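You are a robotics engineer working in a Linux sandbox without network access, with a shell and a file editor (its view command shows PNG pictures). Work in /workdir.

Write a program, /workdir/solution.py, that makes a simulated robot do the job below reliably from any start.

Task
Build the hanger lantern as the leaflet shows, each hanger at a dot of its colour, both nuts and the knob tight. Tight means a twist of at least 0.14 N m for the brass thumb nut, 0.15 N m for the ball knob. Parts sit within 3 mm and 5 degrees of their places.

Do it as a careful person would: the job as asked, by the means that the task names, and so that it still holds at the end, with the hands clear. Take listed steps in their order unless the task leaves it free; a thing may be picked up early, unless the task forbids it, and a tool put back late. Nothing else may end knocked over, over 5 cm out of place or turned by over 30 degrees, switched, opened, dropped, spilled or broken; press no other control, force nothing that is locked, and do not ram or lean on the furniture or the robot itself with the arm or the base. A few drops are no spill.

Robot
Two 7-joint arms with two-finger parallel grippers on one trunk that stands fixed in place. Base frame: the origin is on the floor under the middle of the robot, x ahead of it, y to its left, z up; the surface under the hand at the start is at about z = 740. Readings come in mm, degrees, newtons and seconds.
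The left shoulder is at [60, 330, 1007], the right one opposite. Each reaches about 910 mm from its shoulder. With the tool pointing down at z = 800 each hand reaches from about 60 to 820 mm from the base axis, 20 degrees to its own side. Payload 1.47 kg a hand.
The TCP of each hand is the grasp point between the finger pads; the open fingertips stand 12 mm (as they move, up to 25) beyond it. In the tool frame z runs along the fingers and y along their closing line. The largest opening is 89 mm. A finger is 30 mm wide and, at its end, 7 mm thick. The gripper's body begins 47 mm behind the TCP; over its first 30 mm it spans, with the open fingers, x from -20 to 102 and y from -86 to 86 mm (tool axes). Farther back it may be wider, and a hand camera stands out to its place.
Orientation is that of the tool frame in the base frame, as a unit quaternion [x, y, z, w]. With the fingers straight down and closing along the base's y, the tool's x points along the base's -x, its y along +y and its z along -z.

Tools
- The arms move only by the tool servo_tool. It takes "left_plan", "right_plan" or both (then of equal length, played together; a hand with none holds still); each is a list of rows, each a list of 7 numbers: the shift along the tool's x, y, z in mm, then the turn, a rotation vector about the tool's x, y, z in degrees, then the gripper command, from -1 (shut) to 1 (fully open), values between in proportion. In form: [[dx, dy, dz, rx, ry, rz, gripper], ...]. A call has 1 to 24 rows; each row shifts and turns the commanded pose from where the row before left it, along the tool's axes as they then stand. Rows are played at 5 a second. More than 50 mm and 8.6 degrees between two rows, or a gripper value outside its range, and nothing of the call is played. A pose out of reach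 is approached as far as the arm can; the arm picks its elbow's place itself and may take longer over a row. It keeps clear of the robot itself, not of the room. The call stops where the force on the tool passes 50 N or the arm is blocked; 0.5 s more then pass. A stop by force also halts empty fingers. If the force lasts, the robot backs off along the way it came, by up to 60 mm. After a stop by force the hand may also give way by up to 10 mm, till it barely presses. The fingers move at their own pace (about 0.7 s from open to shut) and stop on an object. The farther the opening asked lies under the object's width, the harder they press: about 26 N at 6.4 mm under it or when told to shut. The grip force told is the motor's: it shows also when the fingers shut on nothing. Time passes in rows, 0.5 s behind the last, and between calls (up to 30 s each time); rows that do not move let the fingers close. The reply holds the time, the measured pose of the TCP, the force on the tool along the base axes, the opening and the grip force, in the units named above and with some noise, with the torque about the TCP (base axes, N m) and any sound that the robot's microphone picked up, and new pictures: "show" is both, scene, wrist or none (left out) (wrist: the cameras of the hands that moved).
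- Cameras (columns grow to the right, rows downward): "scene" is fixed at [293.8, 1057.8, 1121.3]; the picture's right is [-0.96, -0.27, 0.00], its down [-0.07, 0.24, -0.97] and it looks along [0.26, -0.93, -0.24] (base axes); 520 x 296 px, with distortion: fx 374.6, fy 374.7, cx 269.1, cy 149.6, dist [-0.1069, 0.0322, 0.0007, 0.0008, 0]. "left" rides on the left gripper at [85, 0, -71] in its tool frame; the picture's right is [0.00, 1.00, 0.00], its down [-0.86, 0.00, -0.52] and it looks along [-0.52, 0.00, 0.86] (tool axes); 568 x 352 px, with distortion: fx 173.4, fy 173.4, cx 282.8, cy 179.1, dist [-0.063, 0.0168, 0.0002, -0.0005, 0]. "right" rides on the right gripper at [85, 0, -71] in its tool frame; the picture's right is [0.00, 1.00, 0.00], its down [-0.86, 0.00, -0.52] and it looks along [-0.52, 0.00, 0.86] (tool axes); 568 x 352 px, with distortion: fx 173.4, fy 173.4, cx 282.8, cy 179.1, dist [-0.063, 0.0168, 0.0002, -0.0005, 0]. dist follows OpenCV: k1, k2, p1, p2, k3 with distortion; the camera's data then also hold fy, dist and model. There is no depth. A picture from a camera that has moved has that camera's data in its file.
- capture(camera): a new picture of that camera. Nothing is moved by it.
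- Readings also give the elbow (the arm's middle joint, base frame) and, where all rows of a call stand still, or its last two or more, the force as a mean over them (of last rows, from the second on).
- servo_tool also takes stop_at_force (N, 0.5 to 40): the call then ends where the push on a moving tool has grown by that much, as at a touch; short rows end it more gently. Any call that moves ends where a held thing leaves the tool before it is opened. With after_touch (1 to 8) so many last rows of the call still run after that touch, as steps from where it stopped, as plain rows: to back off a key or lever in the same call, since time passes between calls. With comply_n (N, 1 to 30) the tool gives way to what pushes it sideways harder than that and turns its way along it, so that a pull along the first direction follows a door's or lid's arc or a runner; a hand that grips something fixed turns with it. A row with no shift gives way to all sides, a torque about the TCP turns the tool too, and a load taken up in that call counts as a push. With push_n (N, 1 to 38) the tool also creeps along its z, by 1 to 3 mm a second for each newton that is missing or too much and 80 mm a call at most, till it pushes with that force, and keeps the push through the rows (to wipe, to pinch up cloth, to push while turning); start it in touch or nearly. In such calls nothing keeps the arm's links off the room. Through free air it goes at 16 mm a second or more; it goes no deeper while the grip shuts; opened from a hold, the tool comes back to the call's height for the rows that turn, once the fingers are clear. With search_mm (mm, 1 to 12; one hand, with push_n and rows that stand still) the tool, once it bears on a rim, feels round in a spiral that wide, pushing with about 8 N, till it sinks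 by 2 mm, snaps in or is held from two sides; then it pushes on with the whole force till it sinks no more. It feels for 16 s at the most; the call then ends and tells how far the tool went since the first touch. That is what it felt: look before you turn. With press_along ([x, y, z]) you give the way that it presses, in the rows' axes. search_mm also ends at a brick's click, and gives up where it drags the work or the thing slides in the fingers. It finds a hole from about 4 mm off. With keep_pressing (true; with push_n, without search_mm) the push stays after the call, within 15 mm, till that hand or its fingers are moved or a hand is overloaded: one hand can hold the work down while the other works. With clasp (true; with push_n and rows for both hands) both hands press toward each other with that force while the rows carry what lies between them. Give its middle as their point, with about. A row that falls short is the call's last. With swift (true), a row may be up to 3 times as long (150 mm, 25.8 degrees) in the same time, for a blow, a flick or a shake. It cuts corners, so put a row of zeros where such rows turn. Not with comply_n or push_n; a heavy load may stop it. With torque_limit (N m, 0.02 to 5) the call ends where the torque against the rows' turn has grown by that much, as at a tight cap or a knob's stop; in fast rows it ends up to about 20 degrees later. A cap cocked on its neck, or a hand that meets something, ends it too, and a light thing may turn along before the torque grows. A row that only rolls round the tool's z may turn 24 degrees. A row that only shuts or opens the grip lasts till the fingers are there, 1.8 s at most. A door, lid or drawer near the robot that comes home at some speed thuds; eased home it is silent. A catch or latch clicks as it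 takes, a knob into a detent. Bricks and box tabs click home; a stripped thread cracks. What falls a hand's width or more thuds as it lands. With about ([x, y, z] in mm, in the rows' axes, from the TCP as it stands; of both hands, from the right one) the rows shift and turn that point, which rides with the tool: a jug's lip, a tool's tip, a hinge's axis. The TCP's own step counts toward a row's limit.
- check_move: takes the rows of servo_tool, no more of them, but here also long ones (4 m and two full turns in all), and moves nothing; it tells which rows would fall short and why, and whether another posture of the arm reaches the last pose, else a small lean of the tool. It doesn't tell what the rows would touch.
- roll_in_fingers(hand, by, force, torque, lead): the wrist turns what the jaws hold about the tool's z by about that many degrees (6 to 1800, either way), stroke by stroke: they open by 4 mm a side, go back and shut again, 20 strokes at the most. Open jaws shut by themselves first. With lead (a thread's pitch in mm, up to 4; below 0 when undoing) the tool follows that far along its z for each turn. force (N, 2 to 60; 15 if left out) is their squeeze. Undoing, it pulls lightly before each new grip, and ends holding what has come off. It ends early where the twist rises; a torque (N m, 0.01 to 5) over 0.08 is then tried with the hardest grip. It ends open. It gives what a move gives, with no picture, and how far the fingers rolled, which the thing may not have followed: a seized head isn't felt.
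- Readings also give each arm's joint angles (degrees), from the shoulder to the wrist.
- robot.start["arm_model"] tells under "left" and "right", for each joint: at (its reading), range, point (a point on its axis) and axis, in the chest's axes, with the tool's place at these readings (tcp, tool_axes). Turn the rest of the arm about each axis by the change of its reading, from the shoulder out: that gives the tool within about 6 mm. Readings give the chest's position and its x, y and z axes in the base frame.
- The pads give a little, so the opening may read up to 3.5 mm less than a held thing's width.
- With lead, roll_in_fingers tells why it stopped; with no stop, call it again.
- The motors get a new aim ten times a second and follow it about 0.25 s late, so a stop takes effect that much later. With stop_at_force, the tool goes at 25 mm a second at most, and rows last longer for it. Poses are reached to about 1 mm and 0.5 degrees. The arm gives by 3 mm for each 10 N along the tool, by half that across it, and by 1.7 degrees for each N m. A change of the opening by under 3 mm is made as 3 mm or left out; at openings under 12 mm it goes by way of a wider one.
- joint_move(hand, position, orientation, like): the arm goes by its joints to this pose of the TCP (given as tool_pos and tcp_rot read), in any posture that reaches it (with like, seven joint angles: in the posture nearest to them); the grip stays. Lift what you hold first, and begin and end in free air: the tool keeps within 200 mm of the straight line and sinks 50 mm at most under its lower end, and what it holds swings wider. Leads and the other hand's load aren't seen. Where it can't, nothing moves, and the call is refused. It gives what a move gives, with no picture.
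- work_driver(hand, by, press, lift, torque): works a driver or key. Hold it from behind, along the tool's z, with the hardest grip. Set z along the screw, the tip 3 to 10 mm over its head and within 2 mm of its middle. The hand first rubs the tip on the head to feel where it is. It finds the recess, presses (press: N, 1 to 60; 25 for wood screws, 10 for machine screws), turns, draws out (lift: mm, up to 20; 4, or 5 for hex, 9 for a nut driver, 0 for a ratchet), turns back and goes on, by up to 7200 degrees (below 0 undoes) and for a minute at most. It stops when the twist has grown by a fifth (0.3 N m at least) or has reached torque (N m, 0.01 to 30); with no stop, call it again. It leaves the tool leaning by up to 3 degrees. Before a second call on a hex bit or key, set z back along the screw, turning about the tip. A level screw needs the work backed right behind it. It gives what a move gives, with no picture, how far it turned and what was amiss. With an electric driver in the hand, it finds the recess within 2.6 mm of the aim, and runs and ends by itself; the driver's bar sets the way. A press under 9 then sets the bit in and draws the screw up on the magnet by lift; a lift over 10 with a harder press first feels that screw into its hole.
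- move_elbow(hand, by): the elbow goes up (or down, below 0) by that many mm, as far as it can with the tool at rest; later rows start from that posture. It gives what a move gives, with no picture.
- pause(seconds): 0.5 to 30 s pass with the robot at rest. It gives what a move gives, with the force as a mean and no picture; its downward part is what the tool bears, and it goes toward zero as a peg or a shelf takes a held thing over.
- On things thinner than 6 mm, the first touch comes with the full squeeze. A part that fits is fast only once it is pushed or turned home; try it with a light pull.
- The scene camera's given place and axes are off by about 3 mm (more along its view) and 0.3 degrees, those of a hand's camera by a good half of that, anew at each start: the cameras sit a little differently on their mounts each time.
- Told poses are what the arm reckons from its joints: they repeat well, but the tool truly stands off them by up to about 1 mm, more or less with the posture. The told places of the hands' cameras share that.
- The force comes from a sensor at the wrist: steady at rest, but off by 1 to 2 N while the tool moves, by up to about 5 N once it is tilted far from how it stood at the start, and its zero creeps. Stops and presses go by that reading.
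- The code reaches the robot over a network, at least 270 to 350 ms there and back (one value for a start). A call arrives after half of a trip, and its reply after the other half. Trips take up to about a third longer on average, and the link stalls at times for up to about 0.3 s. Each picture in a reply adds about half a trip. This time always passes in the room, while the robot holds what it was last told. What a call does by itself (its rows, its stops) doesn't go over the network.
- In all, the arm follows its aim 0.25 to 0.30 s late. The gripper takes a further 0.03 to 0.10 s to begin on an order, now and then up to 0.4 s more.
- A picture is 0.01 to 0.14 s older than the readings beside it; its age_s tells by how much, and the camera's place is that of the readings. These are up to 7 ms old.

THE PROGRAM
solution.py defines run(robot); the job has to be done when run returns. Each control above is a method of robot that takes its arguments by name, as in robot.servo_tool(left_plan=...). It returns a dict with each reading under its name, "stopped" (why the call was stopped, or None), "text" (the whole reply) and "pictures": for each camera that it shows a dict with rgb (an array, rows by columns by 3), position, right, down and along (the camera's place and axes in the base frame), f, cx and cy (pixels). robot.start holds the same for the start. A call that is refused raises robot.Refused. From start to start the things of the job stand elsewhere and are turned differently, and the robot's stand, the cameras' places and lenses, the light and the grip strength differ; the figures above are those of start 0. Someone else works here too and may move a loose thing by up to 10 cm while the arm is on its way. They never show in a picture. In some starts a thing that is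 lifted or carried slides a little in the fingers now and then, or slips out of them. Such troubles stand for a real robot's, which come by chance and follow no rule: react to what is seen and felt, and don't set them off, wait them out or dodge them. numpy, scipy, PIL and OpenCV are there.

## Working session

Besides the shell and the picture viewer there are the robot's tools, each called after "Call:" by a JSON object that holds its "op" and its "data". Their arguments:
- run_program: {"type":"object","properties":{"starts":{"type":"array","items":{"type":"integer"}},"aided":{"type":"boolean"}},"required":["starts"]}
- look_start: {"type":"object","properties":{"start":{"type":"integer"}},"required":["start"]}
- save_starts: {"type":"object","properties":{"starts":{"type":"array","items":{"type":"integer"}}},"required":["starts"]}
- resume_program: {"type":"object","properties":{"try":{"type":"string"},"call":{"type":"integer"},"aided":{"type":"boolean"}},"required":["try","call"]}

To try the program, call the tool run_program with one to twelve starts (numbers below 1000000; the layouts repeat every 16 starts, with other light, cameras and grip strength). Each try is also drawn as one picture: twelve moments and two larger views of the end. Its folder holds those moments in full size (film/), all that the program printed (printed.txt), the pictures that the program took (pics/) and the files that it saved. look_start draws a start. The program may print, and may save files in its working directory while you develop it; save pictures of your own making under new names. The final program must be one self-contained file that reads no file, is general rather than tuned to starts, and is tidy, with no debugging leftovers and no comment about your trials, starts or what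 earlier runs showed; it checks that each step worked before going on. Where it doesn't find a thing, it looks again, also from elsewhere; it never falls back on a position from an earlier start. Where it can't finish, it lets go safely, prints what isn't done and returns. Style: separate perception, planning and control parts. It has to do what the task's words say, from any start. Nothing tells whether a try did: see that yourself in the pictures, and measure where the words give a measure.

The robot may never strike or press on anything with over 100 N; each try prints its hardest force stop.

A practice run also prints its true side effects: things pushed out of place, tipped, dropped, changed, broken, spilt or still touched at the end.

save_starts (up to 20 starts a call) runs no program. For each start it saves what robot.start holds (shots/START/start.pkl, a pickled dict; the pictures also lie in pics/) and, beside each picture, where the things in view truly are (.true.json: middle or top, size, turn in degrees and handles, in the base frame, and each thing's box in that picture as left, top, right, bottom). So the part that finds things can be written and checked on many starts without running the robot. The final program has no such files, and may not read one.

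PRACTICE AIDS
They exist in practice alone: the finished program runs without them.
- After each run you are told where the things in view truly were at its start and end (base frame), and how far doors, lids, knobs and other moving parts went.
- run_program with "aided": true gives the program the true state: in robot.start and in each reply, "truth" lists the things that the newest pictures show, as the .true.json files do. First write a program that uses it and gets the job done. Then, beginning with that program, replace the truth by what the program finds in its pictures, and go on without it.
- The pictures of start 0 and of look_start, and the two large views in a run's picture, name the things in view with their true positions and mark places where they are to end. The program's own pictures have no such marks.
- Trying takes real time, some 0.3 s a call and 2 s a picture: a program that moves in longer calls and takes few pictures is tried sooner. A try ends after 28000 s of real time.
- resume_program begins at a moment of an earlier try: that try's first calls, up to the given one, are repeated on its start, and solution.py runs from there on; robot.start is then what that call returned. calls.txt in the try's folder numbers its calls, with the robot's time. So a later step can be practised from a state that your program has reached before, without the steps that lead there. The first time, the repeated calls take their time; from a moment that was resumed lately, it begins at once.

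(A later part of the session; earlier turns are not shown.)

View /workdir/v/all_scene.png

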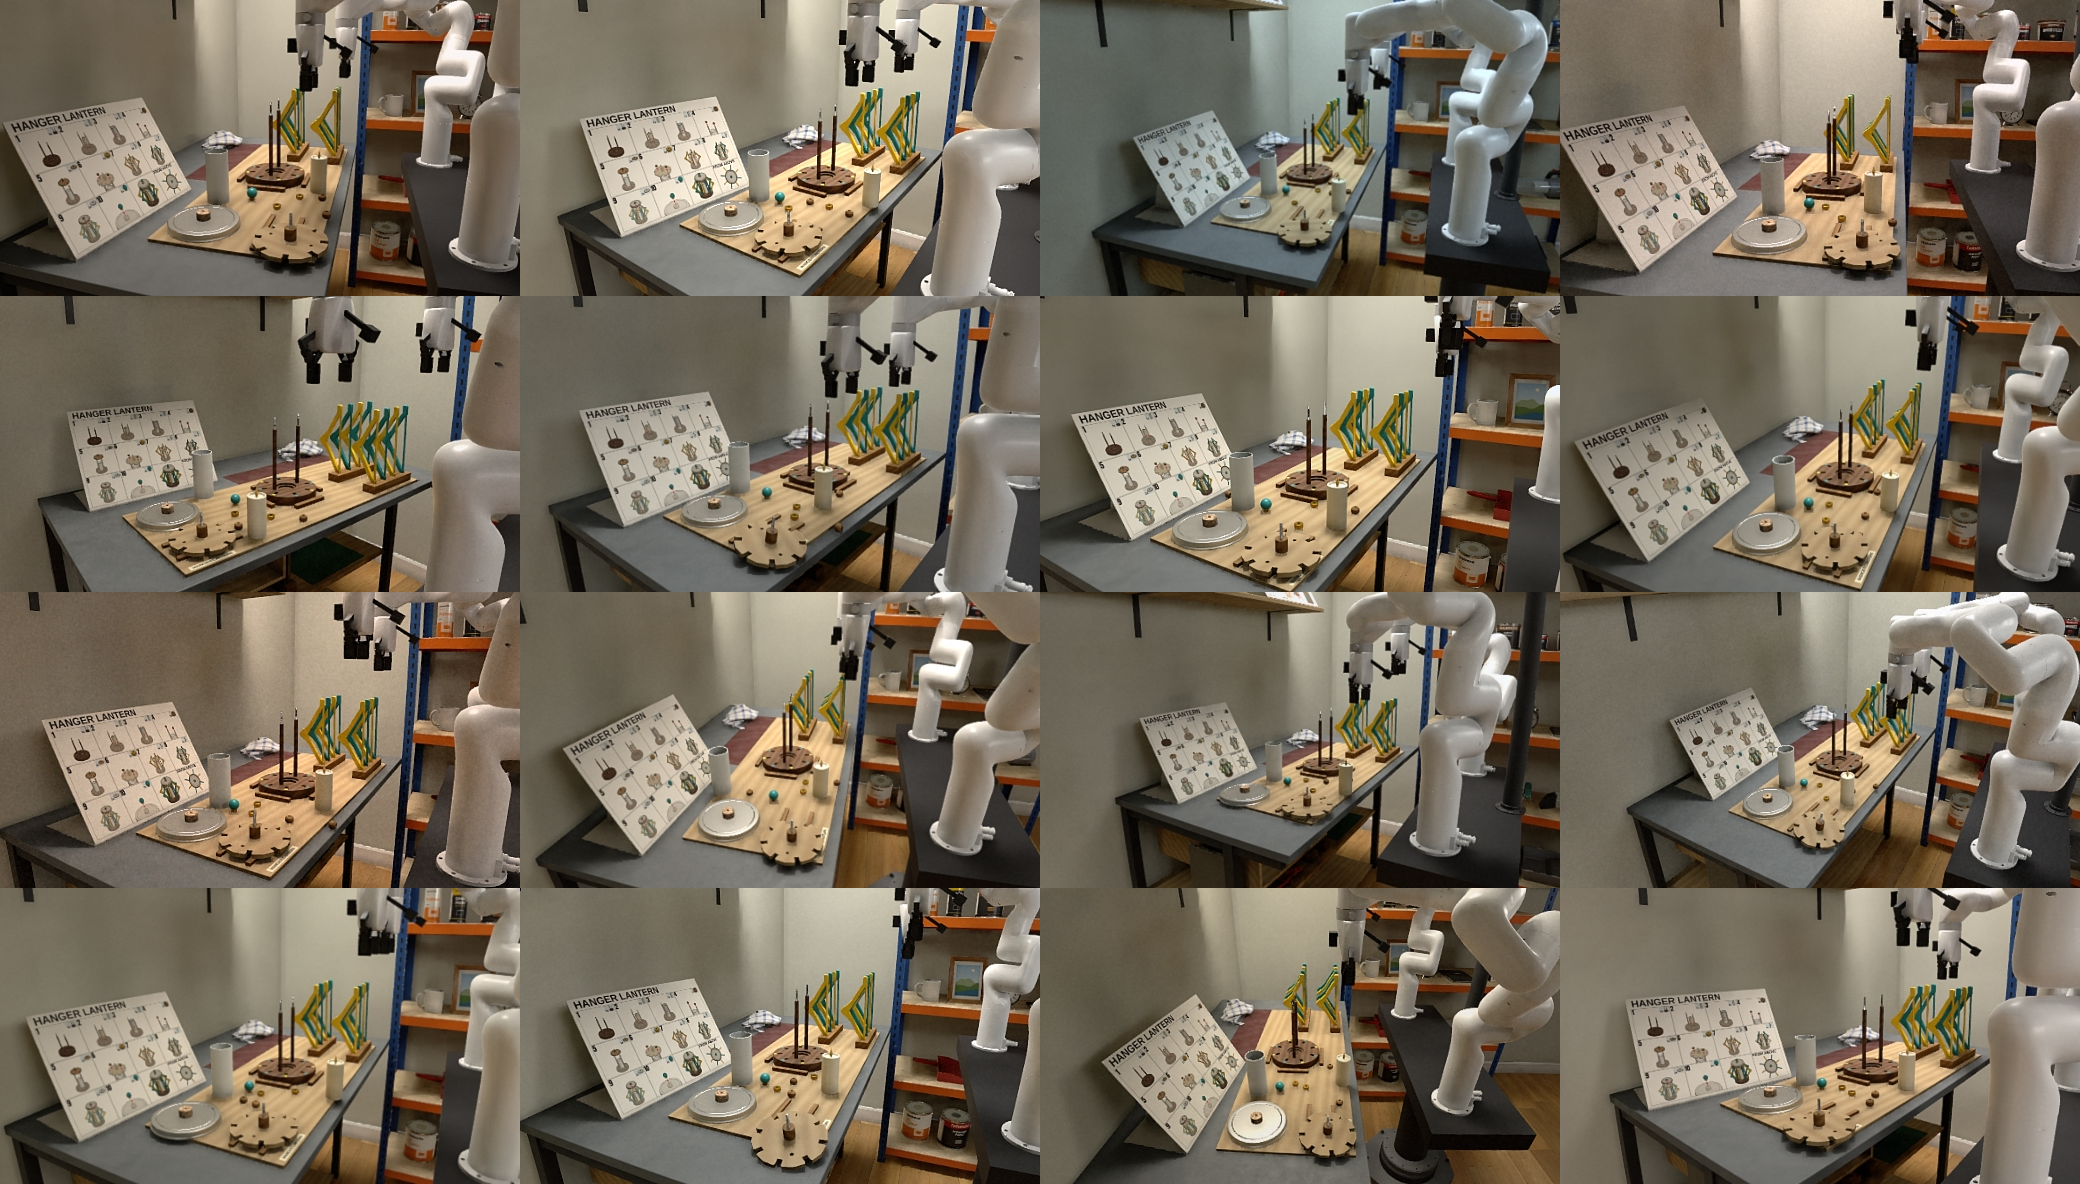

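View /workdir/v/all_left.png

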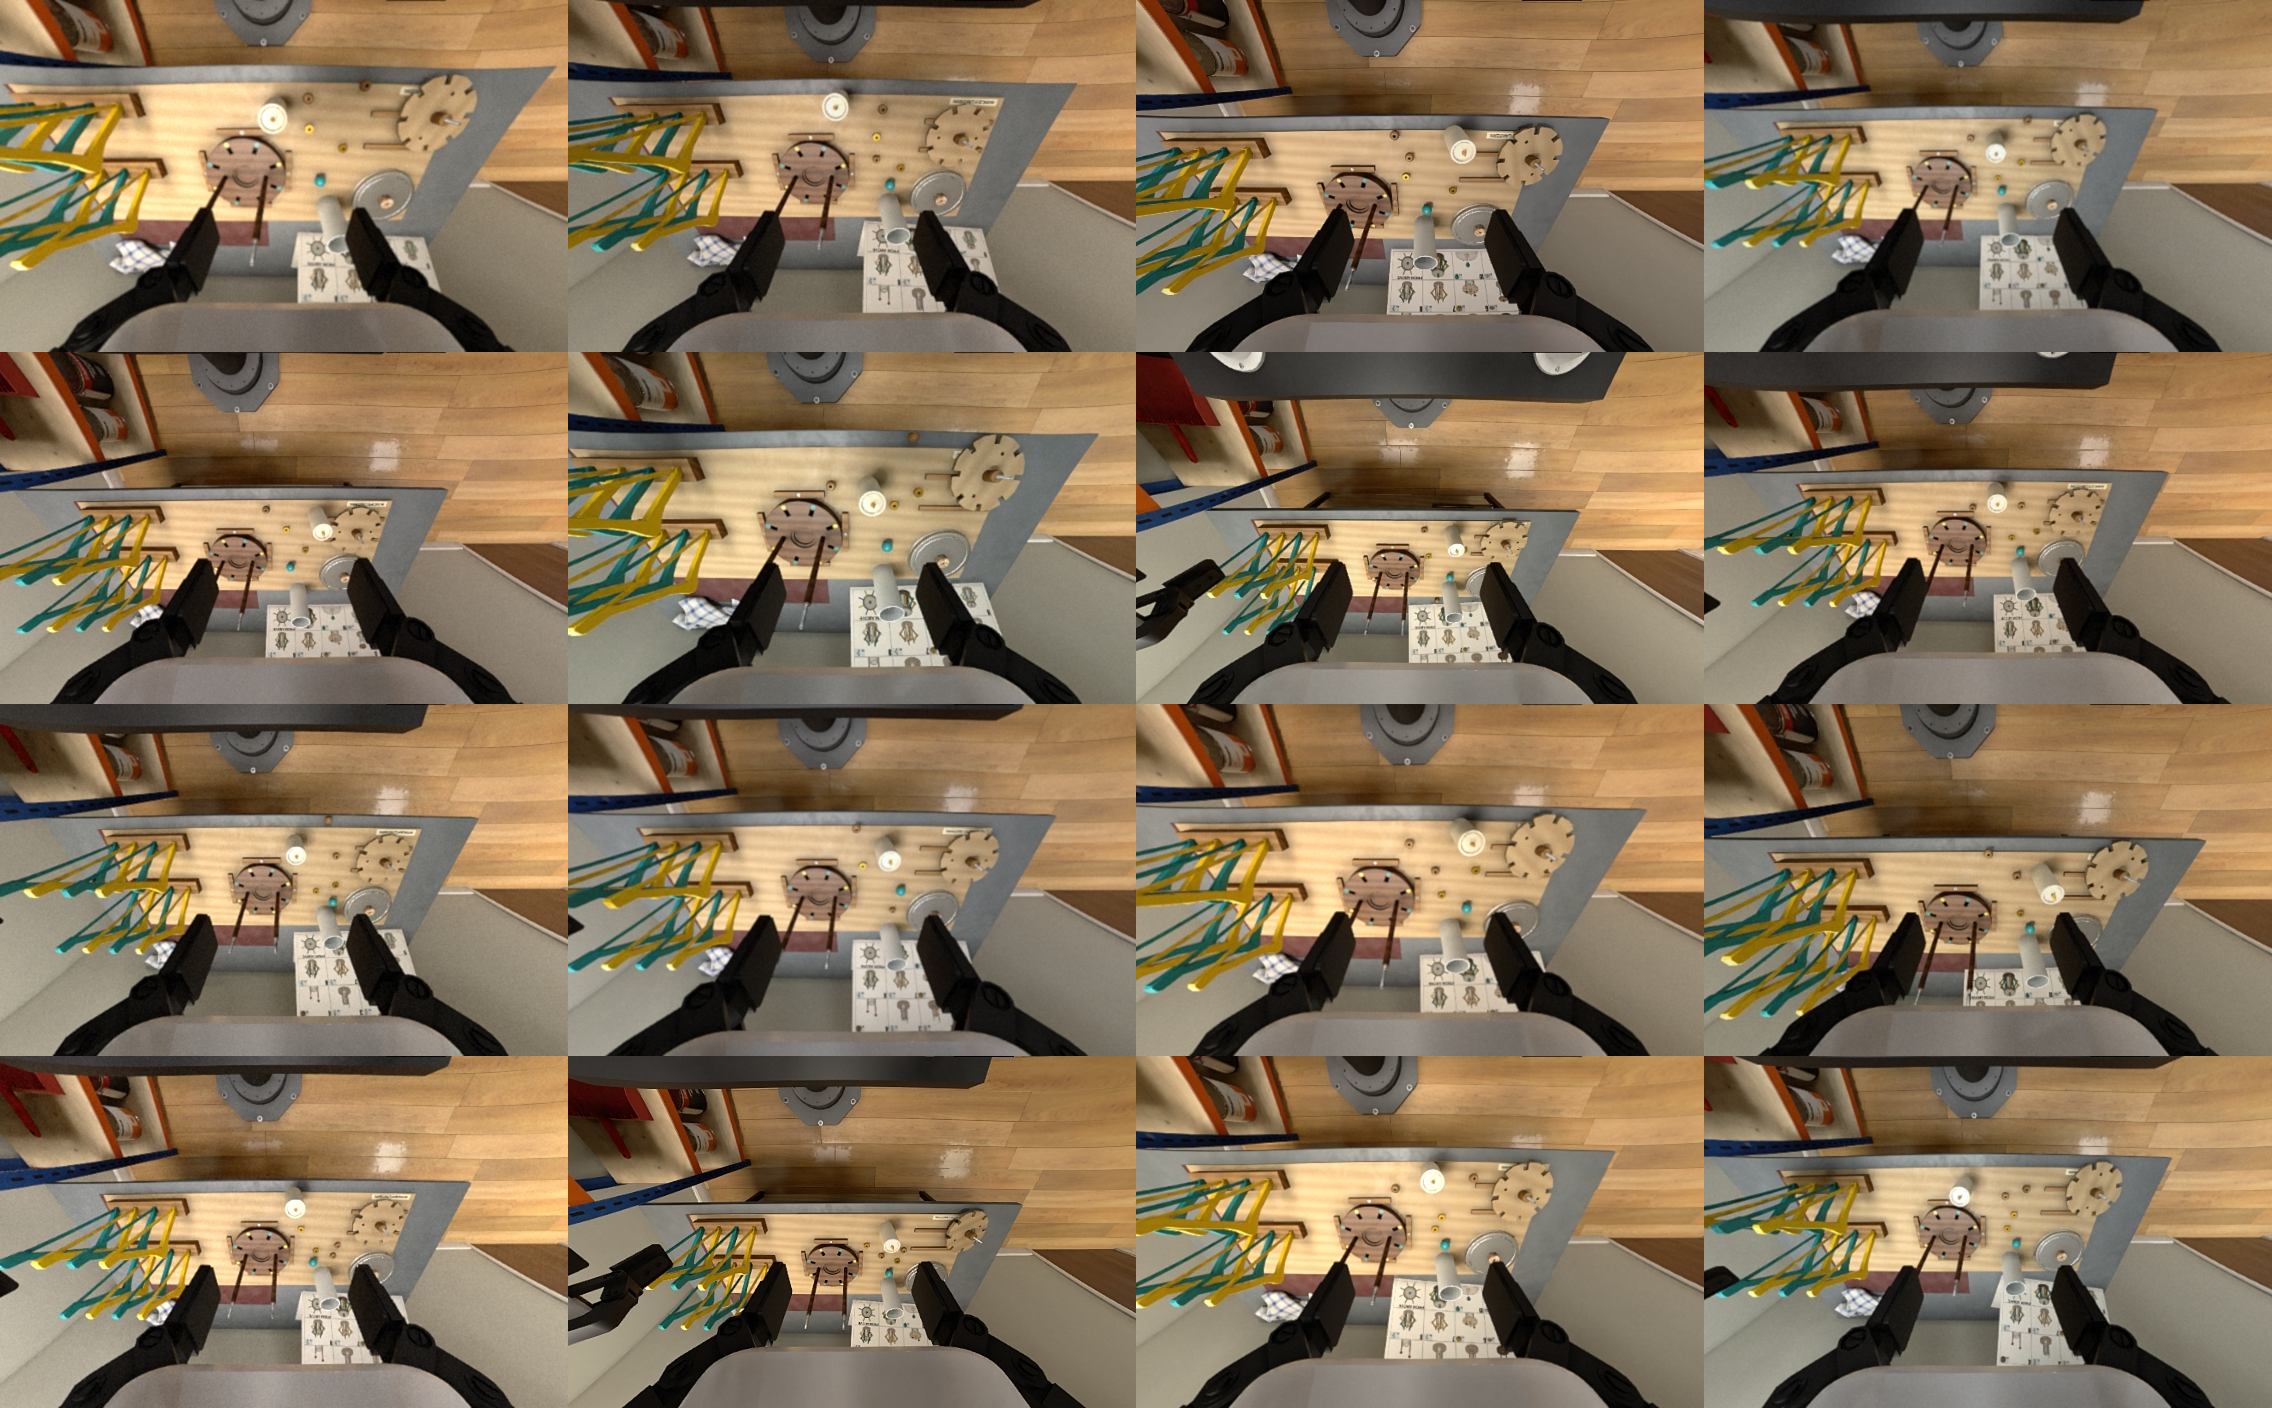

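```bash
cd /workdir; cat > lib0.py <<'EOF'
import numpy as np, cv2, json
from scipy.spatial.transform import Rotation as Rot

class Cam:
    def __init__(s, d, rgb=None):
        s.p=np.array(d['position'],float)
        R=np.array([d['right'],d['down'],d['along']],float).T
        u,_,vt=np.linalg.svd(R); s.R=u@vt
        s.K=np.array([[d['f'],0,d['cx']],[0,d.get('fy',d['f']),d['cy']],[0,0,1.]])
        s.dist=np.array(d.get('dist',[0]*5),float)
        s.rgb=rgb if rgb is not None else d.get('rgb')
    def project(s,P):
        P=np.asarray(P,float); c=(P-s.p)@s.R
        x=c[...,0]/c[...,2]; y=c[...,1]/c[...,2]
        k1,k2,p1,p2,k3=s.dist; r2=x*x+y*y
        g=1+r2*(k1+r2*(k2+r2*k3))
        xd=x*g+2*p1*x*y+p2*(r2+2*x*x); yd=y*g+p1*(r2+2*y*y)+2*p2*x*y
        return np.stack([s.K[0,0]*xd+s.K[0,2],s.K[1,1]*yd+s.K[1,2]],-1)
    def ray(s,uv):
        uv=np.asarray(uv,float)
        n=cv2.undistortPointsIter(uv.reshape(-1,1,2),s.K,s.dist,None,None,(3,50,1e-9)).reshape(-1,2)
        d=np.c_[n,np.ones(len(n))]@s.R.T
        return (d/np.linalg.norm(d,axis=1,keepdims=True)).reshape(uv.shape[:-1]+(3,))
    def on_z(s,uv,z):
        d=s.ray(uv); return s.p+d*((z-s.p[2])/d[...,2])[...,None]
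def load(path):
    path=path.replace('.png','')
    return Cam(json.load(open(path+'.json')),cv2.imread(path+'.png')[:,:,::-1].copy())
def tri(obs):
    A=np.zeros((3,3));b=np.zeros(3)
    for c,uv in obs:
        d=c.ray(uv);M=np.eye(3)-np.outer(d,d);A+=M;b+=M@c.p
    P=np.linalg.solve(A,b)
    return P,[float(np.linalg.norm(c.project(P)-uv).round(2)) for c,uv in obs]
EOF
python3 -c "
from lib0 import *
S,L,R=[load(f'shots/0/pics/000_{c}') for c in ['scene','left','right']]
f=lambda u,v:(np.array([u,v])+.5)/3-.5
print('leaflet bottom right',S.on_z(f(573,569),742),L.on_z(f(893,697),742))
print('leaflet bottom left',S.on_z(f(230,780),742),L.on_z(f(1272,712),742))
for uv in [(427,293),(10,365)]:
    d=S.ray(f(*uv))
    for y in (150,160,170,600,610,620): 
        print(uv,y,(S.p+d*(y-S.p[1])/d[1]).round(0))
print('post1',tri([(S,f(812,308)),(L,f(755,795)),(R,f(1425,828))]))
print('post1 shoulder',tri([(S,f(812,345)),(L,f(769,715)),(R,f(1365,765))]))
print('post1 foot',tri([(S,f(813,526)),(L,f(796,532)),(R,f(1200,588))]))
print('post2 foot',tri([(S,f(836,500)),(L,f(677,532)),(R,f(1097,590))]))
print('knob',tri([(S,f(756,578)),(L,f(960,542)),(R,f(1317,595))]))
"

```

```text
leaflet bottom right [788.65185537 127.15836559 742.        ] [785.57578606 134.07066697 742.        ]
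leaflet bottom left [822.90181662 551.16640154 742.        ] [815.78596115 556.12761864 742.        ]
(427, 293) 150 [ 914.  150. 1010.]
(427, 293) 160 [ 907.  160. 1012.]
(427, 293) 170 [ 901.  170. 1013.]
(427, 293) 600 [ 607.  600. 1065.]
(427, 293) 610 [ 600.  610. 1067.]
(427, 293) 620 [ 593.  620. 1068.]
(10, 365) 150 [1480.  150.  920.]
(10, 365) 160 [1467.  160.  923.]
(10, 365) 170 [1454.  170.  925.]
(10, 365) 600 [ 892.  600. 1020.]
(10, 365) 610 [ 879.  610. 1022.]
(10, 365) 620 [ 866.  620. 1024.]
post1 (array([566.84712051,  49.75263524, 990.84697827]), [1.22, 0.5, 2.59])
post1 shoulder (array([565.7162786 ,  49.88245961, 954.20532448]), [1.97, 2.49, 2.15])
post1 foot (array([565.97066999,  48.53427588, 780.17199649]), [0.52, 0.17, 0.48])
post2 foot (array([566.34791818, -42.01584462, 780.40583756]), [0.3, 0.31, 0.27])
knob (array([582.85938663, 174.5011786 , 768.99630786]), [1.09, 0.83, 0.51])
```

```bash
cd /workdir; cat > mot0.py <<'EOF'
import numpy as np
from scipy.spatial.transform import Rotation as Rot
DOWN=np.diag([-1.,1.,-1.])
def ori(yaw=0,tilt=0,side=0):
    "tool down, leaning forward by tilt, then turned about the vertical by yaw"
    return (Rot.from_euler('z',yaw,degrees=True)*Rot.from_euler('x',side,degrees=True)*Rot.from_euler('y',-tilt,degrees=True)).as_matrix()@DOWN
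class Arm:
    def __init__(s,robot,side):
        s.r=robot;s.side=side;s.g=1.;s.take(robot.start)
    def take(s,rep):
        s.rep=rep
        s.p=np.array(rep[s.side+'_tool_pos'],float);s.R=Rot.from_quat(rep[s.side+'_tcp_rot']).as_matrix()
        s.F=np.array(rep[s.side+'_force']);s.T=np.array(rep[s.side+'_torque']);s.gap=rep[s.side+'_finger_gap'];s.q=rep[s.side+'_joint angles']
        return rep
    def rows(s,p,R,step=45,turn=8,g=None,p0=None,R0=None):
        p0=s.p if p0 is None else p0;R0=s.R if R0 is None else R0
        p=np.array(p,float);rv=Rot.from_matrix(R0.T@R).as_rotvec()
        n=int(max(1,np.ceil(np.linalg.norm(p-p0)/step),np.ceil(np.degrees(np.linalg.norm(rv))/turn)))
        out=[]
        for i in range(n):
            Ri=R0@Rot.from_rotvec(rv*i/n).as_matrix()
            out.append([float(v) for v in [*(Ri.T@(p-p0)/n),*np.degrees(rv/n),s.g if g is None else g]])
        return out
    def play(s,rows,**kw):
        while rows:
            now,rows=rows[:24],rows[24:]
            k=dict(kw)
            if rows:k.pop('show',None)
            rep=s.take(s.r.servo_tool(**{s.side+'_plan':now},**k))
            if rep['stopped']:break
        return rep
    def go(s,p,R=None,step=45,turn=8,g=None,**kw):
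        if g is not None:s.g=g
        R=s.R if R is None else R
        rep=s.play(s.rows(p,R,step,turn),**kw)
        print(s.side,'go',np.round(p,1),'err',np.round(s.p-p,1),np.degrees(Rot.from_matrix(s.R@R.T).as_rotvec()).round(1),'F',s.F,'T',s.T,'gap',s.gap,'q',s.q,'stop',rep['stopped'],'t',rep['t'])
        return rep
    def still(s,n=2,g=None,**kw):
        if g is not None:s.g=g
        return s.play([[0,0,0,0,0,0,s.g]]*n,**kw)
    def look(s):
        return s.r.capture(camera=s.side)
EOF
cat > solution.py <<'EOF'
import sys; sys.path.insert(0,'/workdir')
from mot0 import *
def run(robot):
    L=Arm(robot,'left');Rr=Arm(robot,'right')
    print([a for a in dir(robot) if not a.startswith('_')])
    print(robot.start.get('truth'))
    L.go([560,250,1080],ori())
    rep=L.look(); print(rep['text'], rep.keys(), rep.get('truth'))
    for z,t,ys in ((1010,55,(470,340,210)),(940,50,(210,340,470)),(900,35,(480,350))):
        for y in ys:
            x=787+(y-130)*0.078+(z-742)*0.436-50
            L.go([x,y,z],ori(-4,t)); rep=L.look()
    print(L.rep['text'])
    L.go([700,300,1050],ori(0,10))
EOF
```

```text
(no output)
```

Call:
{"op": "run_program", "data": {"starts": [0], "aided": true}}

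```text
start 0: the program ran to its end; ended at 24 s after 19 calls; force stops 0; side effects: none; picture: runs/003_start0/film.png
truly, at the start (base frame, mm): battery candle middle [425.0, 74.0, 799.0], turned -23.0 degrees; frosted sleeve middle [667.0, 210.0, 816.0], turned -90.0 degrees; wooden bead middle [405.0, 138.0, 757.0], turned 82.0 degrees; wooden bead middle [381.0, 244.0, 757.0], turned -171.0 degrees; slotted disc middle [434.0, 399.0, 790.0], turned -18.0 degrees; yellow hanger middle [453.0, -220.0, 877.0], turned 0.0 degrees; teal hanger middle [453.0, -275.0, 877.0], turned 0.0 degrees; yellow hanger middle [453.0, -330.0, 877.0], turned 0.0 degrees; teal hanger middle [453.0, -385.0, 877.0], turned 0.0 degrees; yellow hanger middle [593.0, -220.0, 877.0], turned 0.0 degrees; teal hanger middle [593.0, -275.0, 877.0], turned 0.0 degrees; yellow hanger middle [593.0, -330.0, 877.0], turned 0.0 degrees; teal hanger middle [593.0, -385.0, 877.0], turned 0.0 degrees; tin lid middle [642.0, 353.0, 766.0], turned -90.0 degrees; brass thumb nut middle [506.0, 222.0, 755.0], turned 137.0 degrees; brass thumb nut middle [464.0, 144.0, 755.0], turned -61.0 degrees
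truly, at the end (base frame, mm): battery candle middle [425.0, 74.0, 799.0], turned -23.0 degrees; frosted sleeve middle [667.0, 210.0, 816.0], turned -90.0 degrees; wooden bead middle [405.0, 138.0, 757.0], turned 82.0 degrees; wooden bead middle [381.0, 244.0, 757.0], turned -171.0 degrees; slotted disc middle [434.0, 399.0, 790.0], turned -18.0 degrees; yellow hanger middle [453.0, -220.0, 877.0], turned 0.0 degrees; teal hanger middle [453.0, -275.0, 877.0], turned 0.0 degrees; yellow hanger middle [453.0, -330.0, 877.0], turned 0.0 degrees; teal hanger middle [453.0, -385.0, 877.0], turned 0.0 degrees; yellow hanger middle [593.0, -220.0, 877.0], turned 0.0 degrees; teal hanger middle [593.0, -275.0, 877.0], turned 0.0 degrees; yellow hanger middle [593.0, -330.0, 877.0], turned 0.0 degrees; teal hanger middle [593.0, -385.0, 877.0], turned 0.0 degrees; tin lid middle [642.0, 353.0, 766.0], turned -90.0 degrees; brass thumb nut middle [506.0, 222.0, 755.0], turned 137.0 degrees; brass thumb nut middle [464.0, 144.0, 755.0], turned -61.0 degrees
 'centre': [464.0, 144.0, 755.0], 'size': [20.0, 20.0, 12.0], 'yaw': -61.0, 'tilt': 0, 'foot_top_z': [749.0, 761.0]}]
left go [ 880.4  470.  1010. ] err [ 1.3 -0.5  3.3] [ 0.3  0.  -0.1] F [-1.  -1.3 -0.3] T [ 0.11 -0.14  0.16] gap 88.7 q [-40.9, 58.4, 50.4, 65.1, -47.5, 19.3, -175.0] stop None t 5.7
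left go [ 870.2  340.  1010. ] err [-1.4  0.  -0.6] [-0.2 -0.3  0. ] F [-0.8 -1.2 -0.6] T [ 0.1  -0.15  0.15] gap 88.7 q [-28.6, 47.7, 36.6, 75.6, -55.3, 12.1, -150.2] stop None t 7.9
left go [ 860.1  210.  1010. ] err [1.2 2.9 0.5] [0.1 0.2 0.2] F [-0.5 -0.5 -0.4] T [ 0.06 -0.13  0.09] gap 88.7 q [-11.8, 44.4, 26.7, 74.2, -61.6, 15.7, -132.3] stop None t 9.8
left go [829.6 210.  940. ] err [-0.9 -2.9  0. ] [ 0.   0.  -0.2] F [-1.  -1.3 -0.1] T [ 0.14 -0.13  0.16] gap 88.7 q [-10.2, 42.9, 21.9, 83.0, -66.2, 12.1, -124.4] stop None t 11.7
left go [839.7 340.  940. ] err [-0.1 -2.4 -0.2] [ 0.1  0.  -0. ] F [-0.7 -1.1 -0.2] T [ 0.11 -0.1   0.12] gap 88.7 q [-27.9, 46.3, 31.5, 83.8, -57.9, 9.0, -145.1] stop None t 14.4
left go [849.8 470.  940. ] err [ 0.3  2.6 -0.9] [-0.3  0.1 -0. ] F [-1.  -0.5 -0.6] T [ 0.07 -0.17  0.08] gap 88.7 q [-44.4, 57.2, 46.5, 75.9, -49.7, 14.7, -171.0] stop None t 16.5
left go [833.2 480.  900. ] err [ 0.5  1.2 -0.1] [ 0.  -0.4 -0.3] F [-0.5 -0.8 -0.2] T [ 0.1  -0.09  0.07] gap 88.7 q [-43.0, 60.1, 49.9, 69.2, -47.5, 34.5, -176.0] stop None t 19.1
left go [823. 350. 900.] err [ 0.5  1.1 -0.2] [0.  0.1 0.2] F [-0.6 -0.9 -0.5] T [ 0.11 -0.12  0.08] gap 88.7 q [-34.5, 53.0, 46.1, 78.8, -53.8, 31.4, -157.0] stop None t 21.8
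t: 21.8
left_tool_pos: [823.5, 351.1, 899.8]
left_tcp_rot: [0.032, 0.953, -0.01, 0.3]
left_force: [-0.6, -0.9, -0.5]
left_torque: [0.11, -0.12, 0.08]
left_finger_gap: 88.7
left_finger_force: 0.0
left_joint angles: [-34.5, 53.0, 46.1, 78.8, -53.8, 31.4, -157.0]
left_elbow: [292.0, 443.9, 1154.1]
right_tool_pos: [388.1, -252.9, 1058.3]
right_tcp_rot: [0.0, 1.0, 0.001, 0.001]
right_force: [0.0, 0.0, 0.3]
right_torque: [0.02, 0.0, -0.01]
right_finger_gap: 88.7
right_finger_force: 0.0
right_joint angles: [63.8, -37.4, -36.9, 127.2, -21.5, 84.5, -145.0]
right_elbow: [24.8, -474.1, 1265.1]
left joints allow a turn about the tool's z of: [20.0, -360.0]
chest position: [-0.1, -0.1, 1007.0]
chest axes: [[1.0, 0.0, 0.0], [0.0, 1.0, 0.0], [0.0, 0.0, 1.0]]
left go [ 700  300 1050] err [-0.2 -1.6  0.3] [-0.2  0.2  0.1] F [-0.4 -0.4  0.3] T [ 0.06 -0.05  0.  ] gap 88.7 q [-32.8, 36.1, 56.3, 70.5, -32.4, 78.5, -160.7] stop None t 24.3
```

```bash
cd /workdir; ls runs/003_start0 runs/003_start0/*/; cut -c1-300 runs/003_start0/printed.txt | head -30; cat runs/003_start0/calls.txt | cut -c1-200
```

```text
runs/003_start0:
calls.txt
film
film.png
pics
printed.txt
solution.py

runs/003_start0/film/:
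00_0s.png
01_0s.png
02_6s.png
03_6s.png
04_12s.png
05_12s.png
06_17s.png
07_17s.png
08_22s.png
09_22s.png
10_24s.png
11_24s.png

runs/003_start0/pics/:
000_left.json
000_left.png
000_right.json
000_right.png
000_scene.json
000_scene.png
002_left.json
002_left.png
005_left.json
005_left.png
007_left.json
007_left.png
009_left.json
009_left.png
012_left.json
012_left.png
014_left.json
014_left.png
016_left.json
016_left.png
019_left.json
019_left.png
021_left.json
021_left.png
['Refused', 'start']
[{'name': 'battery candle', 'centre': [425.0, 74.0, 799.0], 'size': [45.0, 45.0, 100.0], 'yaw': -23.0, 'tilt': 0, 'foot_top_z': [749.0, 849.0]}, {'name': 'frosted sleeve', 'centre': [667.0, 210.0, 816.0], 'size': [58.0, 58.0, 135.0], 'yaw': -90.0, 'tilt': 0, 'foot_top_z': [749.0, 884.0]}, {'name': '
left go [ 560  250 1080] err [ 0.7 -0.8 -0.4] [-0.2  0.2  0.1] F [ 0.2 -0.3  0. ] T [0.03 0.02 0.  ] gap 88.7 q [17.1, 5.9, -8.7, 91.4, 1.2, 82.9, -171.6] stop None t 1.7
taken dict_keys(['stopped', 'text', 'taken', 'truth', 'pictures']) [{'name': 'battery candle', 'centre': [425.0, 74.0, 799.0], 'size': [45.0, 45.0, 100.0], 'yaw': -23.0, 'tilt': 0, 'foot_top_z': [749.0, 849.0]}, {'name': 'frosted sleeve', 'centre': [667.0, 210.0, 816.0], 'size': [58.0, 58.0, 135.0],
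left go [ 880.4  470.  1010. ] err [ 1.3 -0.5  3.3] [ 0.3  0.  -0.1] F [-1.  -1.3 -0.3] T [ 0.11 -0.14  0.16] gap 88.7 q [-40.9, 58.4, 50.4, 65.1, -47.5, 19.3, -175.0] stop None t 5.7
left go [ 870.2  340.  1010. ] err [-1.4  0.  -0.6] [-0.2 -0.3  0. ] F [-0.8 -1.2 -0.6] T [ 0.1  -0.15  0.15] gap 88.7 q [-28.6, 47.7, 36.6, 75.6, -55.3, 12.1, -150.2] stop None t 7.9
left go [ 860.1  210.  1010. ] err [1.2 2.9 0.5] [0.1 0.2 0.2] F [-0.5 -0.5 -0.4] T [ 0.06 -0.13  0.09] gap 88.7 q [-11.8, 44.4, 26.7, 74.2, -61.6, 15.7, -132.3] stop None t 9.8
left go [829.6 210.  940. ] err [-0.9 -2.9  0. ] [ 0.   0.  -0.2] F [-1.  -1.3 -0.1] T [ 0.14 -0.13  0.16] gap 88.7 q [-10.2, 42.9, 21.9, 83.0, -66.2, 12.1, -124.4] stop None t 11.7
left go [839.7 340.  940. ] err [-0.1 -2.4 -0.2] [ 0.1  0.  -0. ] F [-0.7 -1.1 -0.2] T [ 0.11 -0.1   0.12] gap 88.7 q [-27.9, 46.3, 31.5, 83.8, -57.9, 9.0, -145.1] stop None t 14.4
left go [849.8 470.  940. ] err [ 0.3  2.6 -0.9] [-0.3  0.1 -0. ] F [-1.  -0.5 -0.6] T [ 0.07 -0.17  0.08] gap 88.7 q [-44.4, 57.2, 46.5, 75.9, -49.7, 14.7, -171.0] stop None t 16.5
left go [833.2 480.  900. ] err [ 0.5  1.2 -0.1] [ 0.  -0.4 -0.3] F [-0.5 -0.8 -0.2] T [ 0.1  -0.09  0.07] gap 88.7 q [-43.0, 60.1, 49.9, 69.2, -47.5, 34.5, -176.0] stop None t 19.1
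left go [823. 350. 900.] err [ 0.5  1.1 -0.2] [0.  0.1 0.2] F [-0.6 -0.9 -0.5] T [ 0.11 -0.12  0.08] gap 88.7 q [-34.5, 53.0, 46.1, 78.8, -53.8, 31.4, -157.0] stop None t 21.8
t: 21.8
left_tool_pos: [823.5, 351.1, 899.8]
left_tcp_rot: [0.032, 0.953, -0.01, 0.3]
left_force: [-0.6, -0.9, -0.5]
left_torque: [0.11, -0.12, 0.08]
left_finger_gap: 88.7
left_finger_force: 0.0
left_joint angles: [-34.5, 53.0, 46.1, 78.8, -53.8, 31.4, -157.0]
left_elbow: [292.0, 443.9, 1154.1]
right_tool_pos: [388.1, -252.9, 1058.3]
right_tcp_rot: [0.0, 1.0, 0.001, 0.001]
right_force: [0.0, 0.0, 0.3]
right_torque: [0.02, 0.0, -0.01]
right_finger_gap: 88.7
right_finger_force: 0.0
right_joint angles: [63.8, -37.4, -36.9, 127.2, -21.5, 84.5, -145.0]
right_elbow: [24.8, -474.1, 1265.1]
left joints allow a turn about the tool's z of: [20.0, -360.0]
1 1.7 s servo_tool
2 2.0 s capture
3 5.7 s servo_tool
4 6.0 s capture
5 7.9 s servo_tool
6 8.2 s capture
7 9.8 s servo_tool
8 10.2 s capture
9 11.7 s servo_tool
10 12.1 s capture
11 14.4 s servo_tool
12 14.8 s capture
13 16.5 s servo_tool
14 16.9 s capture
15 19.1 s servo_tool
16 19.4 s capture
17 21.8 s servo_tool
18 22.1 s capture
19 24.3 s servo_tool
```

```bash
cd /workdir; python3 -c "
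from lib0 import *
import glob
fs=sorted(glob.glob('runs/003_start0/pics/0*_left.png'))[2:]
ims=[cv2.imread(f)[::-1,::-1] for f in fs]
cv2.imwrite('v/leaf.png',np.vstack([np.hstack(ims[0:3]),np.hstack(ims[3:6][::-1]),np.hstack(ims[6:8]+[ims[0]*0])]))
"
```

```text
(no output)
```

View /workdir/v/leaf.png

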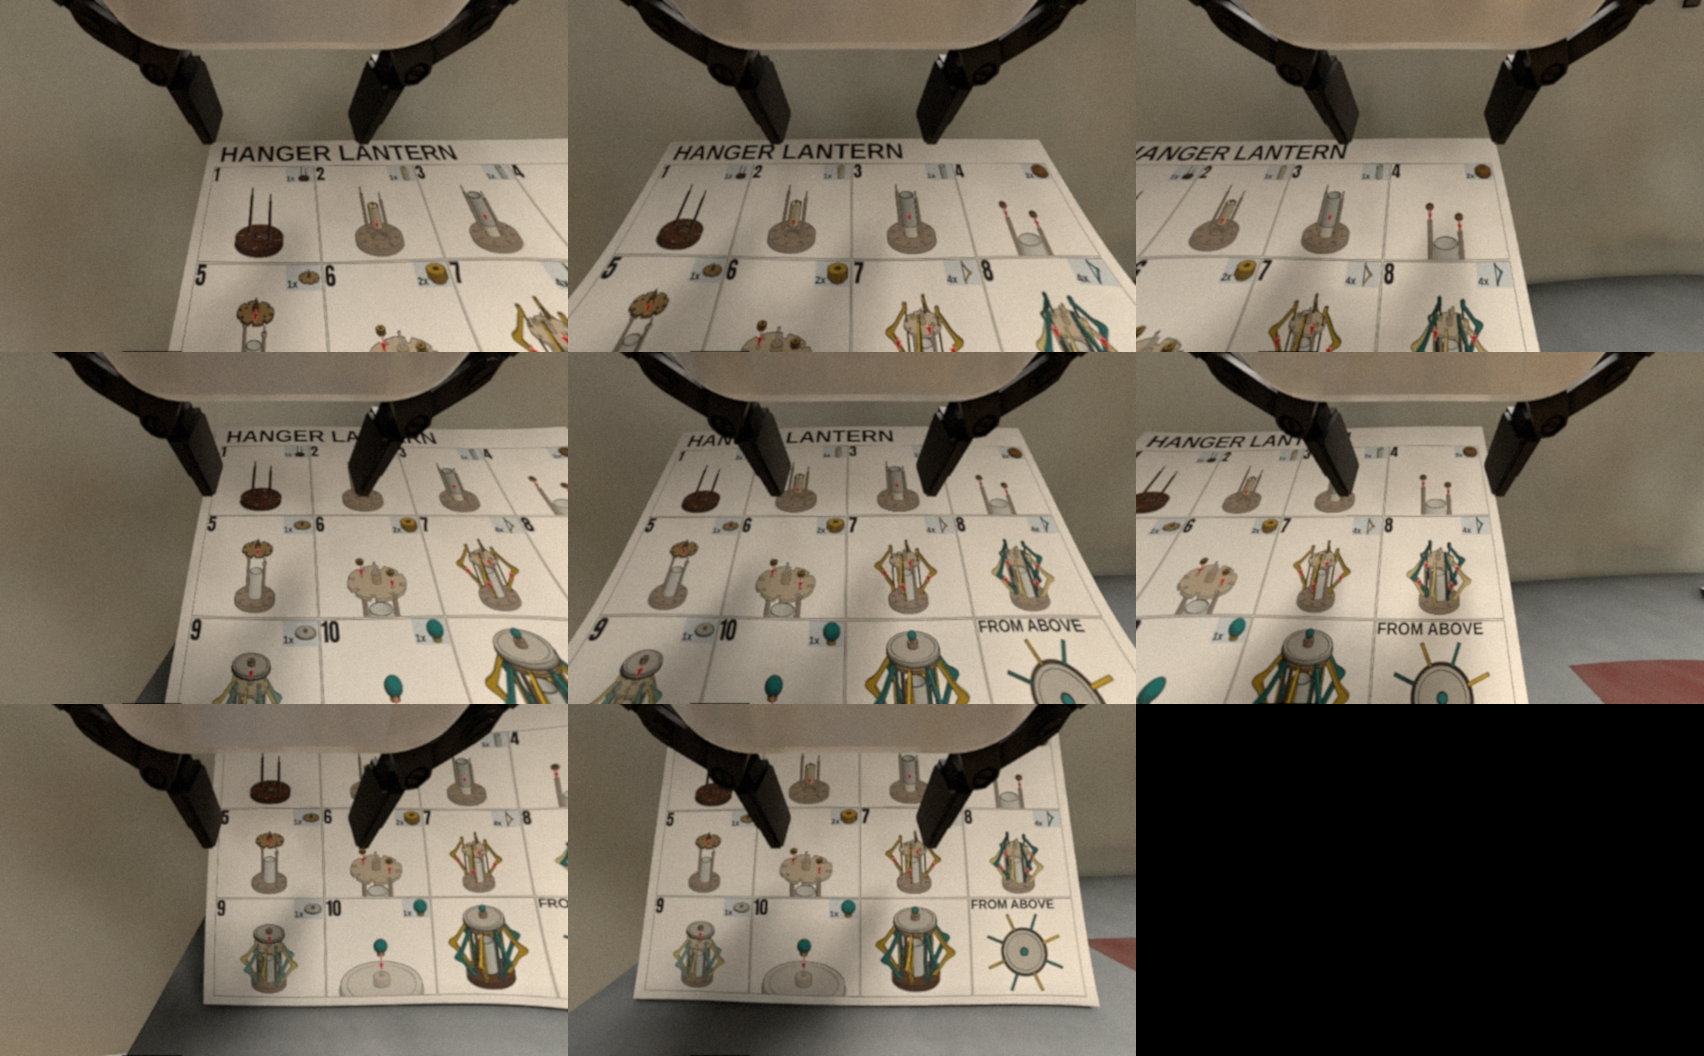

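```bash
cd /workdir; python3 -c "
from lib0 import *
import glob
fs=sorted(glob.glob('runs/003_start0/pics/0*_left.png'))[2:]
ims=[cv2.imread(f)[::-1,::-1] for f in fs]
def cr(i,x,y,w=130,h=110,k=4): return cv2.resize(ims[i][y:y+h,x:x+w],None,fx=k,fy=k,interpolation=cv2.INTER_LANCZOS4)
a=np.hstack([cr(0,195,160),cr(1,170,155),cr(2,130,155)])
b=np.hstack([cr(4,165,160),cr(4,275,160),cr(3,240,160)])
c=np.hstack([cr(7,280,190),cr(7,385,190),cr(6,205,190)])
cv2.imwrite('v/leaf.png',np.clip(np.vstack([a,b,c])*1.3,0,255))
"
```

```text
[ WARN:0@0.376] global loadsave.cpp:1063 imwrite_ Unsupported depth image for selected encoder is fallbacked to CV_8U.
```

View /workdir/v/leaf.png

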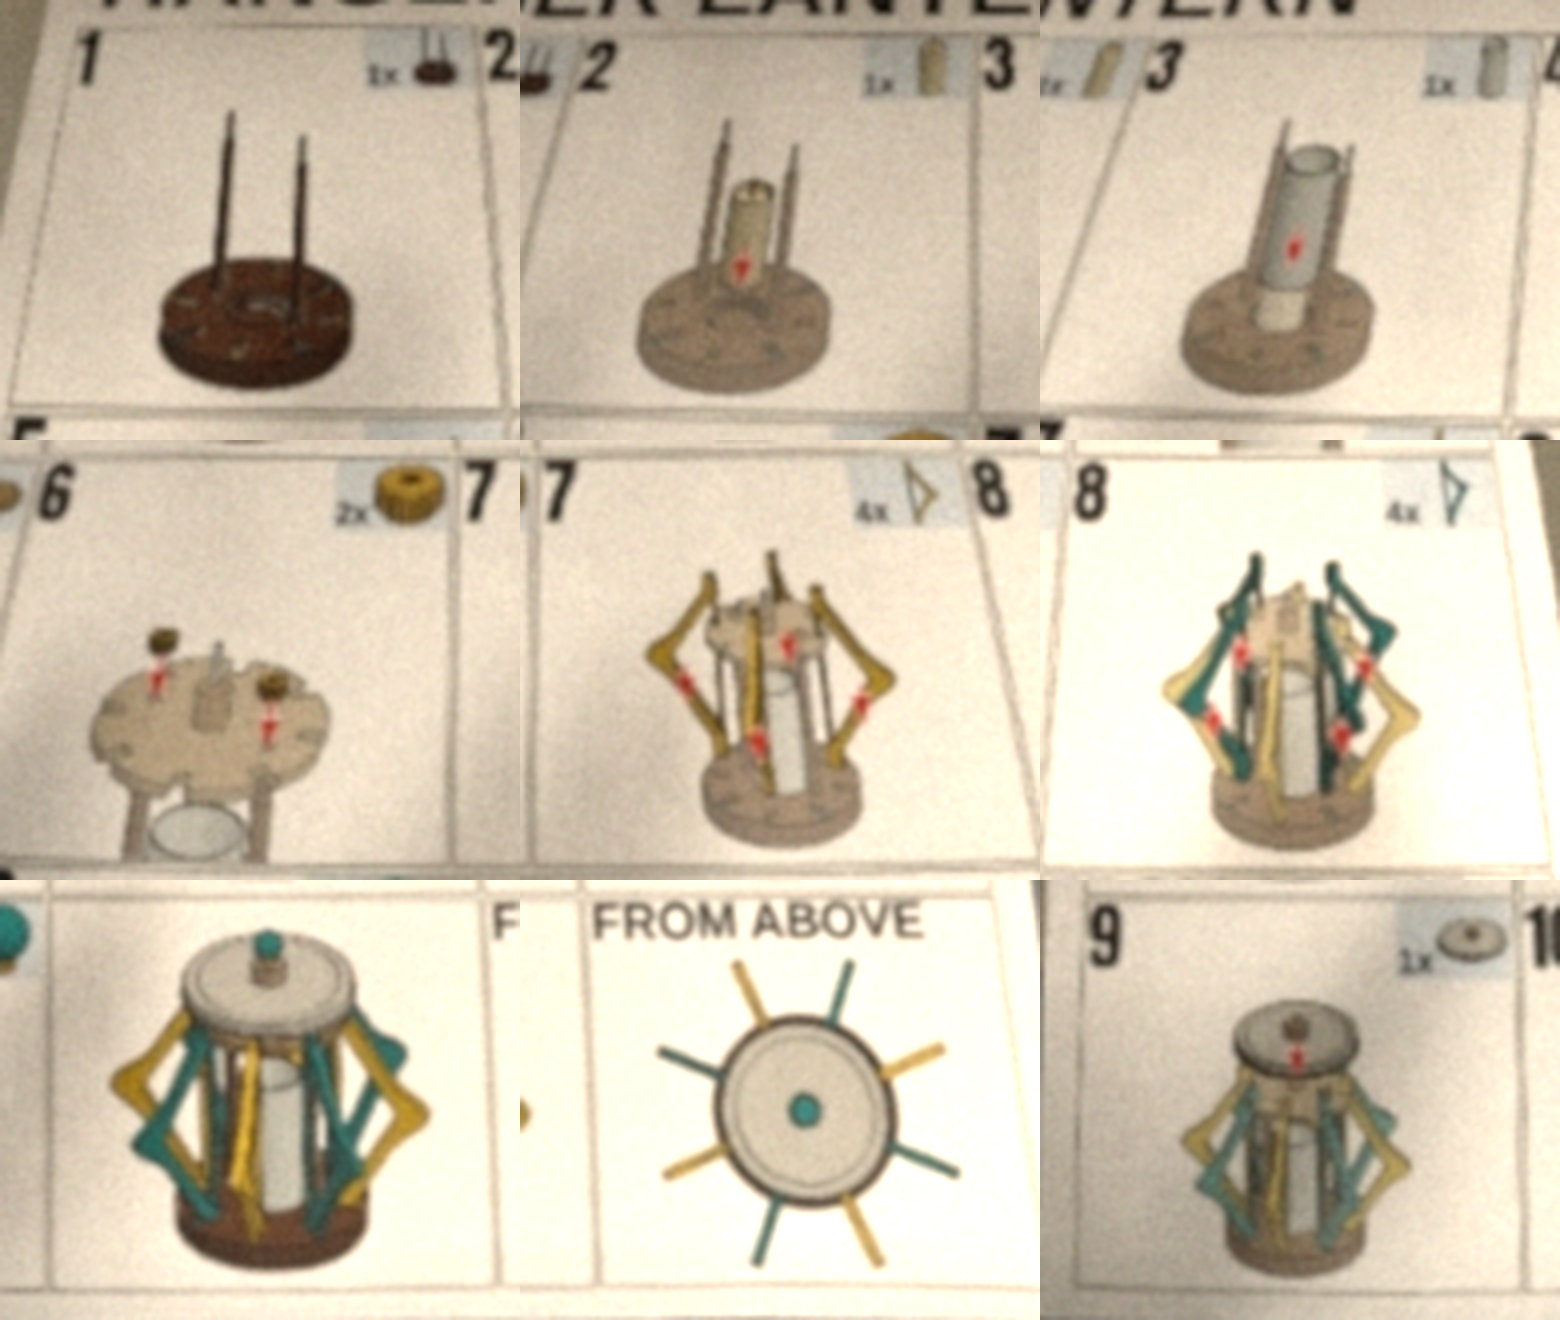

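```bash
cd /workdir; cat > mot0.py <<'EOF'
import numpy as np, os, pickle
from scipy.spatial.transform import Rotation as Rot
DOWN=np.diag([-1.,1.,-1.])
def ori(yaw=0,tilt=0,side=0):
    "tool down, leaning forward by tilt, then turned about the vertical by yaw"
    return (Rot.from_euler('z',yaw,degrees=True)*Rot.from_euler('x',side,degrees=True)*Rot.from_euler('y',-tilt,degrees=True)).as_matrix()@DOWN
class Arm:
    def __init__(s,robot,side):
        s.r=robot;s.side=side;s.g=1.;s.take(robot.start);s.sync()
    def sync(s): s.cp=s.p.copy();s.cR=s.R.copy()
    def take(s,rep):
        s.rep=rep
        s.p=np.array(rep[s.side+'_tool_pos'],float);s.R=Rot.from_quat(rep[s.side+'_tcp_rot']).as_matrix()
        s.F=np.array(rep[s.side+'_force']);s.T=np.array(rep[s.side+'_torque']);s.gap=rep[s.side+'_finger_gap'];s.q=rep[s.side+'_joint angles']
        return rep
    def rows(s,p,R,step=45,turn=8,g=None):
        p0=s.cp;R0=s.cR
        p=np.array(p,float);rv=Rot.from_matrix(R0.T@R).as_rotvec()
        n=int(max(1,np.ceil(np.linalg.norm(p-p0)/step),np.ceil(np.degrees(np.linalg.norm(rv))/turn)))
        out=[]
        for i in range(n):
            Ri=R0@Rot.from_rotvec(rv*i/n).as_matrix()
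            out.append([float(v) for v in [*(Ri.T@(p-p0)/n),*np.degrees(rv/n),s.g if g is None else g]])
        return out
    def play(s,rows,**kw):
        while rows:
            now,rows=rows[:24],rows[24:]
            k=dict(kw)
            if rows:k.pop('show',None)
            rep=s.take(s.r.servo_tool(**{s.side+'_plan':now},**k))
            for r in now:
                s.cp=s.cp+s.cR@np.array(r[:3]);s.cR=s.cR@Rot.from_rotvec(r[3:6],degrees=True).as_matrix()
            if rep['stopped'] or 'push_n' in k or 'comply_n' in k:
                s.sync()
                if rep['stopped']:break
        return rep
    def log(s,tag=''):
        print(s.side[0],tag,'p',s.p,'err',np.round(s.p-s.cp,1),np.degrees(Rot.from_matrix(s.R@s.cR.T).as_rotvec()).round(1),'F',s.F,'T',s.T,'gap',s.gap,'q',np.round(s.q).astype(int).tolist(),'t',s.rep['t'],s.rep['stopped'] or '',*s.extra())
    def extra(s):
        return [l for l in s.rep['text'].split('\n') if not l.startswith(('t:','left_','right_','chest','left joints','right joints'))]
    def go(s,p,R=None,step=45,turn=8,g=None,**kw):
        if g is not None:s.g=g
        R=s.cR if R is None else R
        rep=s.play(s.rows(p,R,step,turn),**kw);s.log('go')
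        return rep
    def still(s,n=2,g=None,**kw):
        if g is not None:s.g=g
        rep=s.play([[0,0,0,0,0,0,s.g]]*n,**kw);s.log('still');return rep
    def look(s):
        return s.r.capture(camera=s.side)
EOF
cat > solution.py <<'EOF'
import sys; sys.path.insert(0,'/workdir')
from mot0 import *
def run(robot):
    L=Arm(robot,'left');Rr=Arm(robot,'right')
    def v(A,p,R):
        A.go(p,R);A.still(2,show='wrist')
    # base
    v(L,[560,0,1030],ori())
    v(L,[640,0,1030],ori())
    v(L,[700,0,1030],ori(0,-31))
    v(L,[600,0,1030],ori(90))
    v(L,[570,70,1030],ori(90))
    L.go([480,0,1030],ori())
    v(L,[480,0,930],ori(0))
    v(L,[500,0,850],ori(0))
    v(L,[540,0,985],ori(0,20))
    L.go([480,0,1030],ori())
    L.go([480,200,1000],ori())
    v(L,[510,222,810],ori(0))
    v(L,[560,175,800],ori(0,15))
    v(L,[430,138,880],ori(0))
    L.go([470,390,900],ori())
    v(L,[470,399,870],ori(0))
    v(L,[520,399,870],ori(0))
    v(L,[410,399,850],ori(0,20))
    v(L,[680,353,850],ori(0))
    v(L,[600,353,810],ori(0,25))
    L.go([640,330,930],ori())
    v(L,[667,210,930],ori(0))
    v(L,[740,210,930],ori(0))
    L.go([500,350,1100],ori())
    # hangers
    v(Rr,[440,-275,1040],ori())
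    v(Rr,[520,-275,1040],ori())
    v(Rr,[580,-275,1040],ori())
    Rr.go([450,-130,1060],ori(0))
    v(Rr,[450,-130,1040],ori(-45,0))
    v(Rr,[450,-150,1020],ori(-90,30))
    v(Rr,[440,-150,930],ori(-90,30))
    v(Rr,[440,-160,850],ori(-90,20))
    Rr.go([450,-130,1060],ori(-90,0))
EOF
```

```text
(no output)
```

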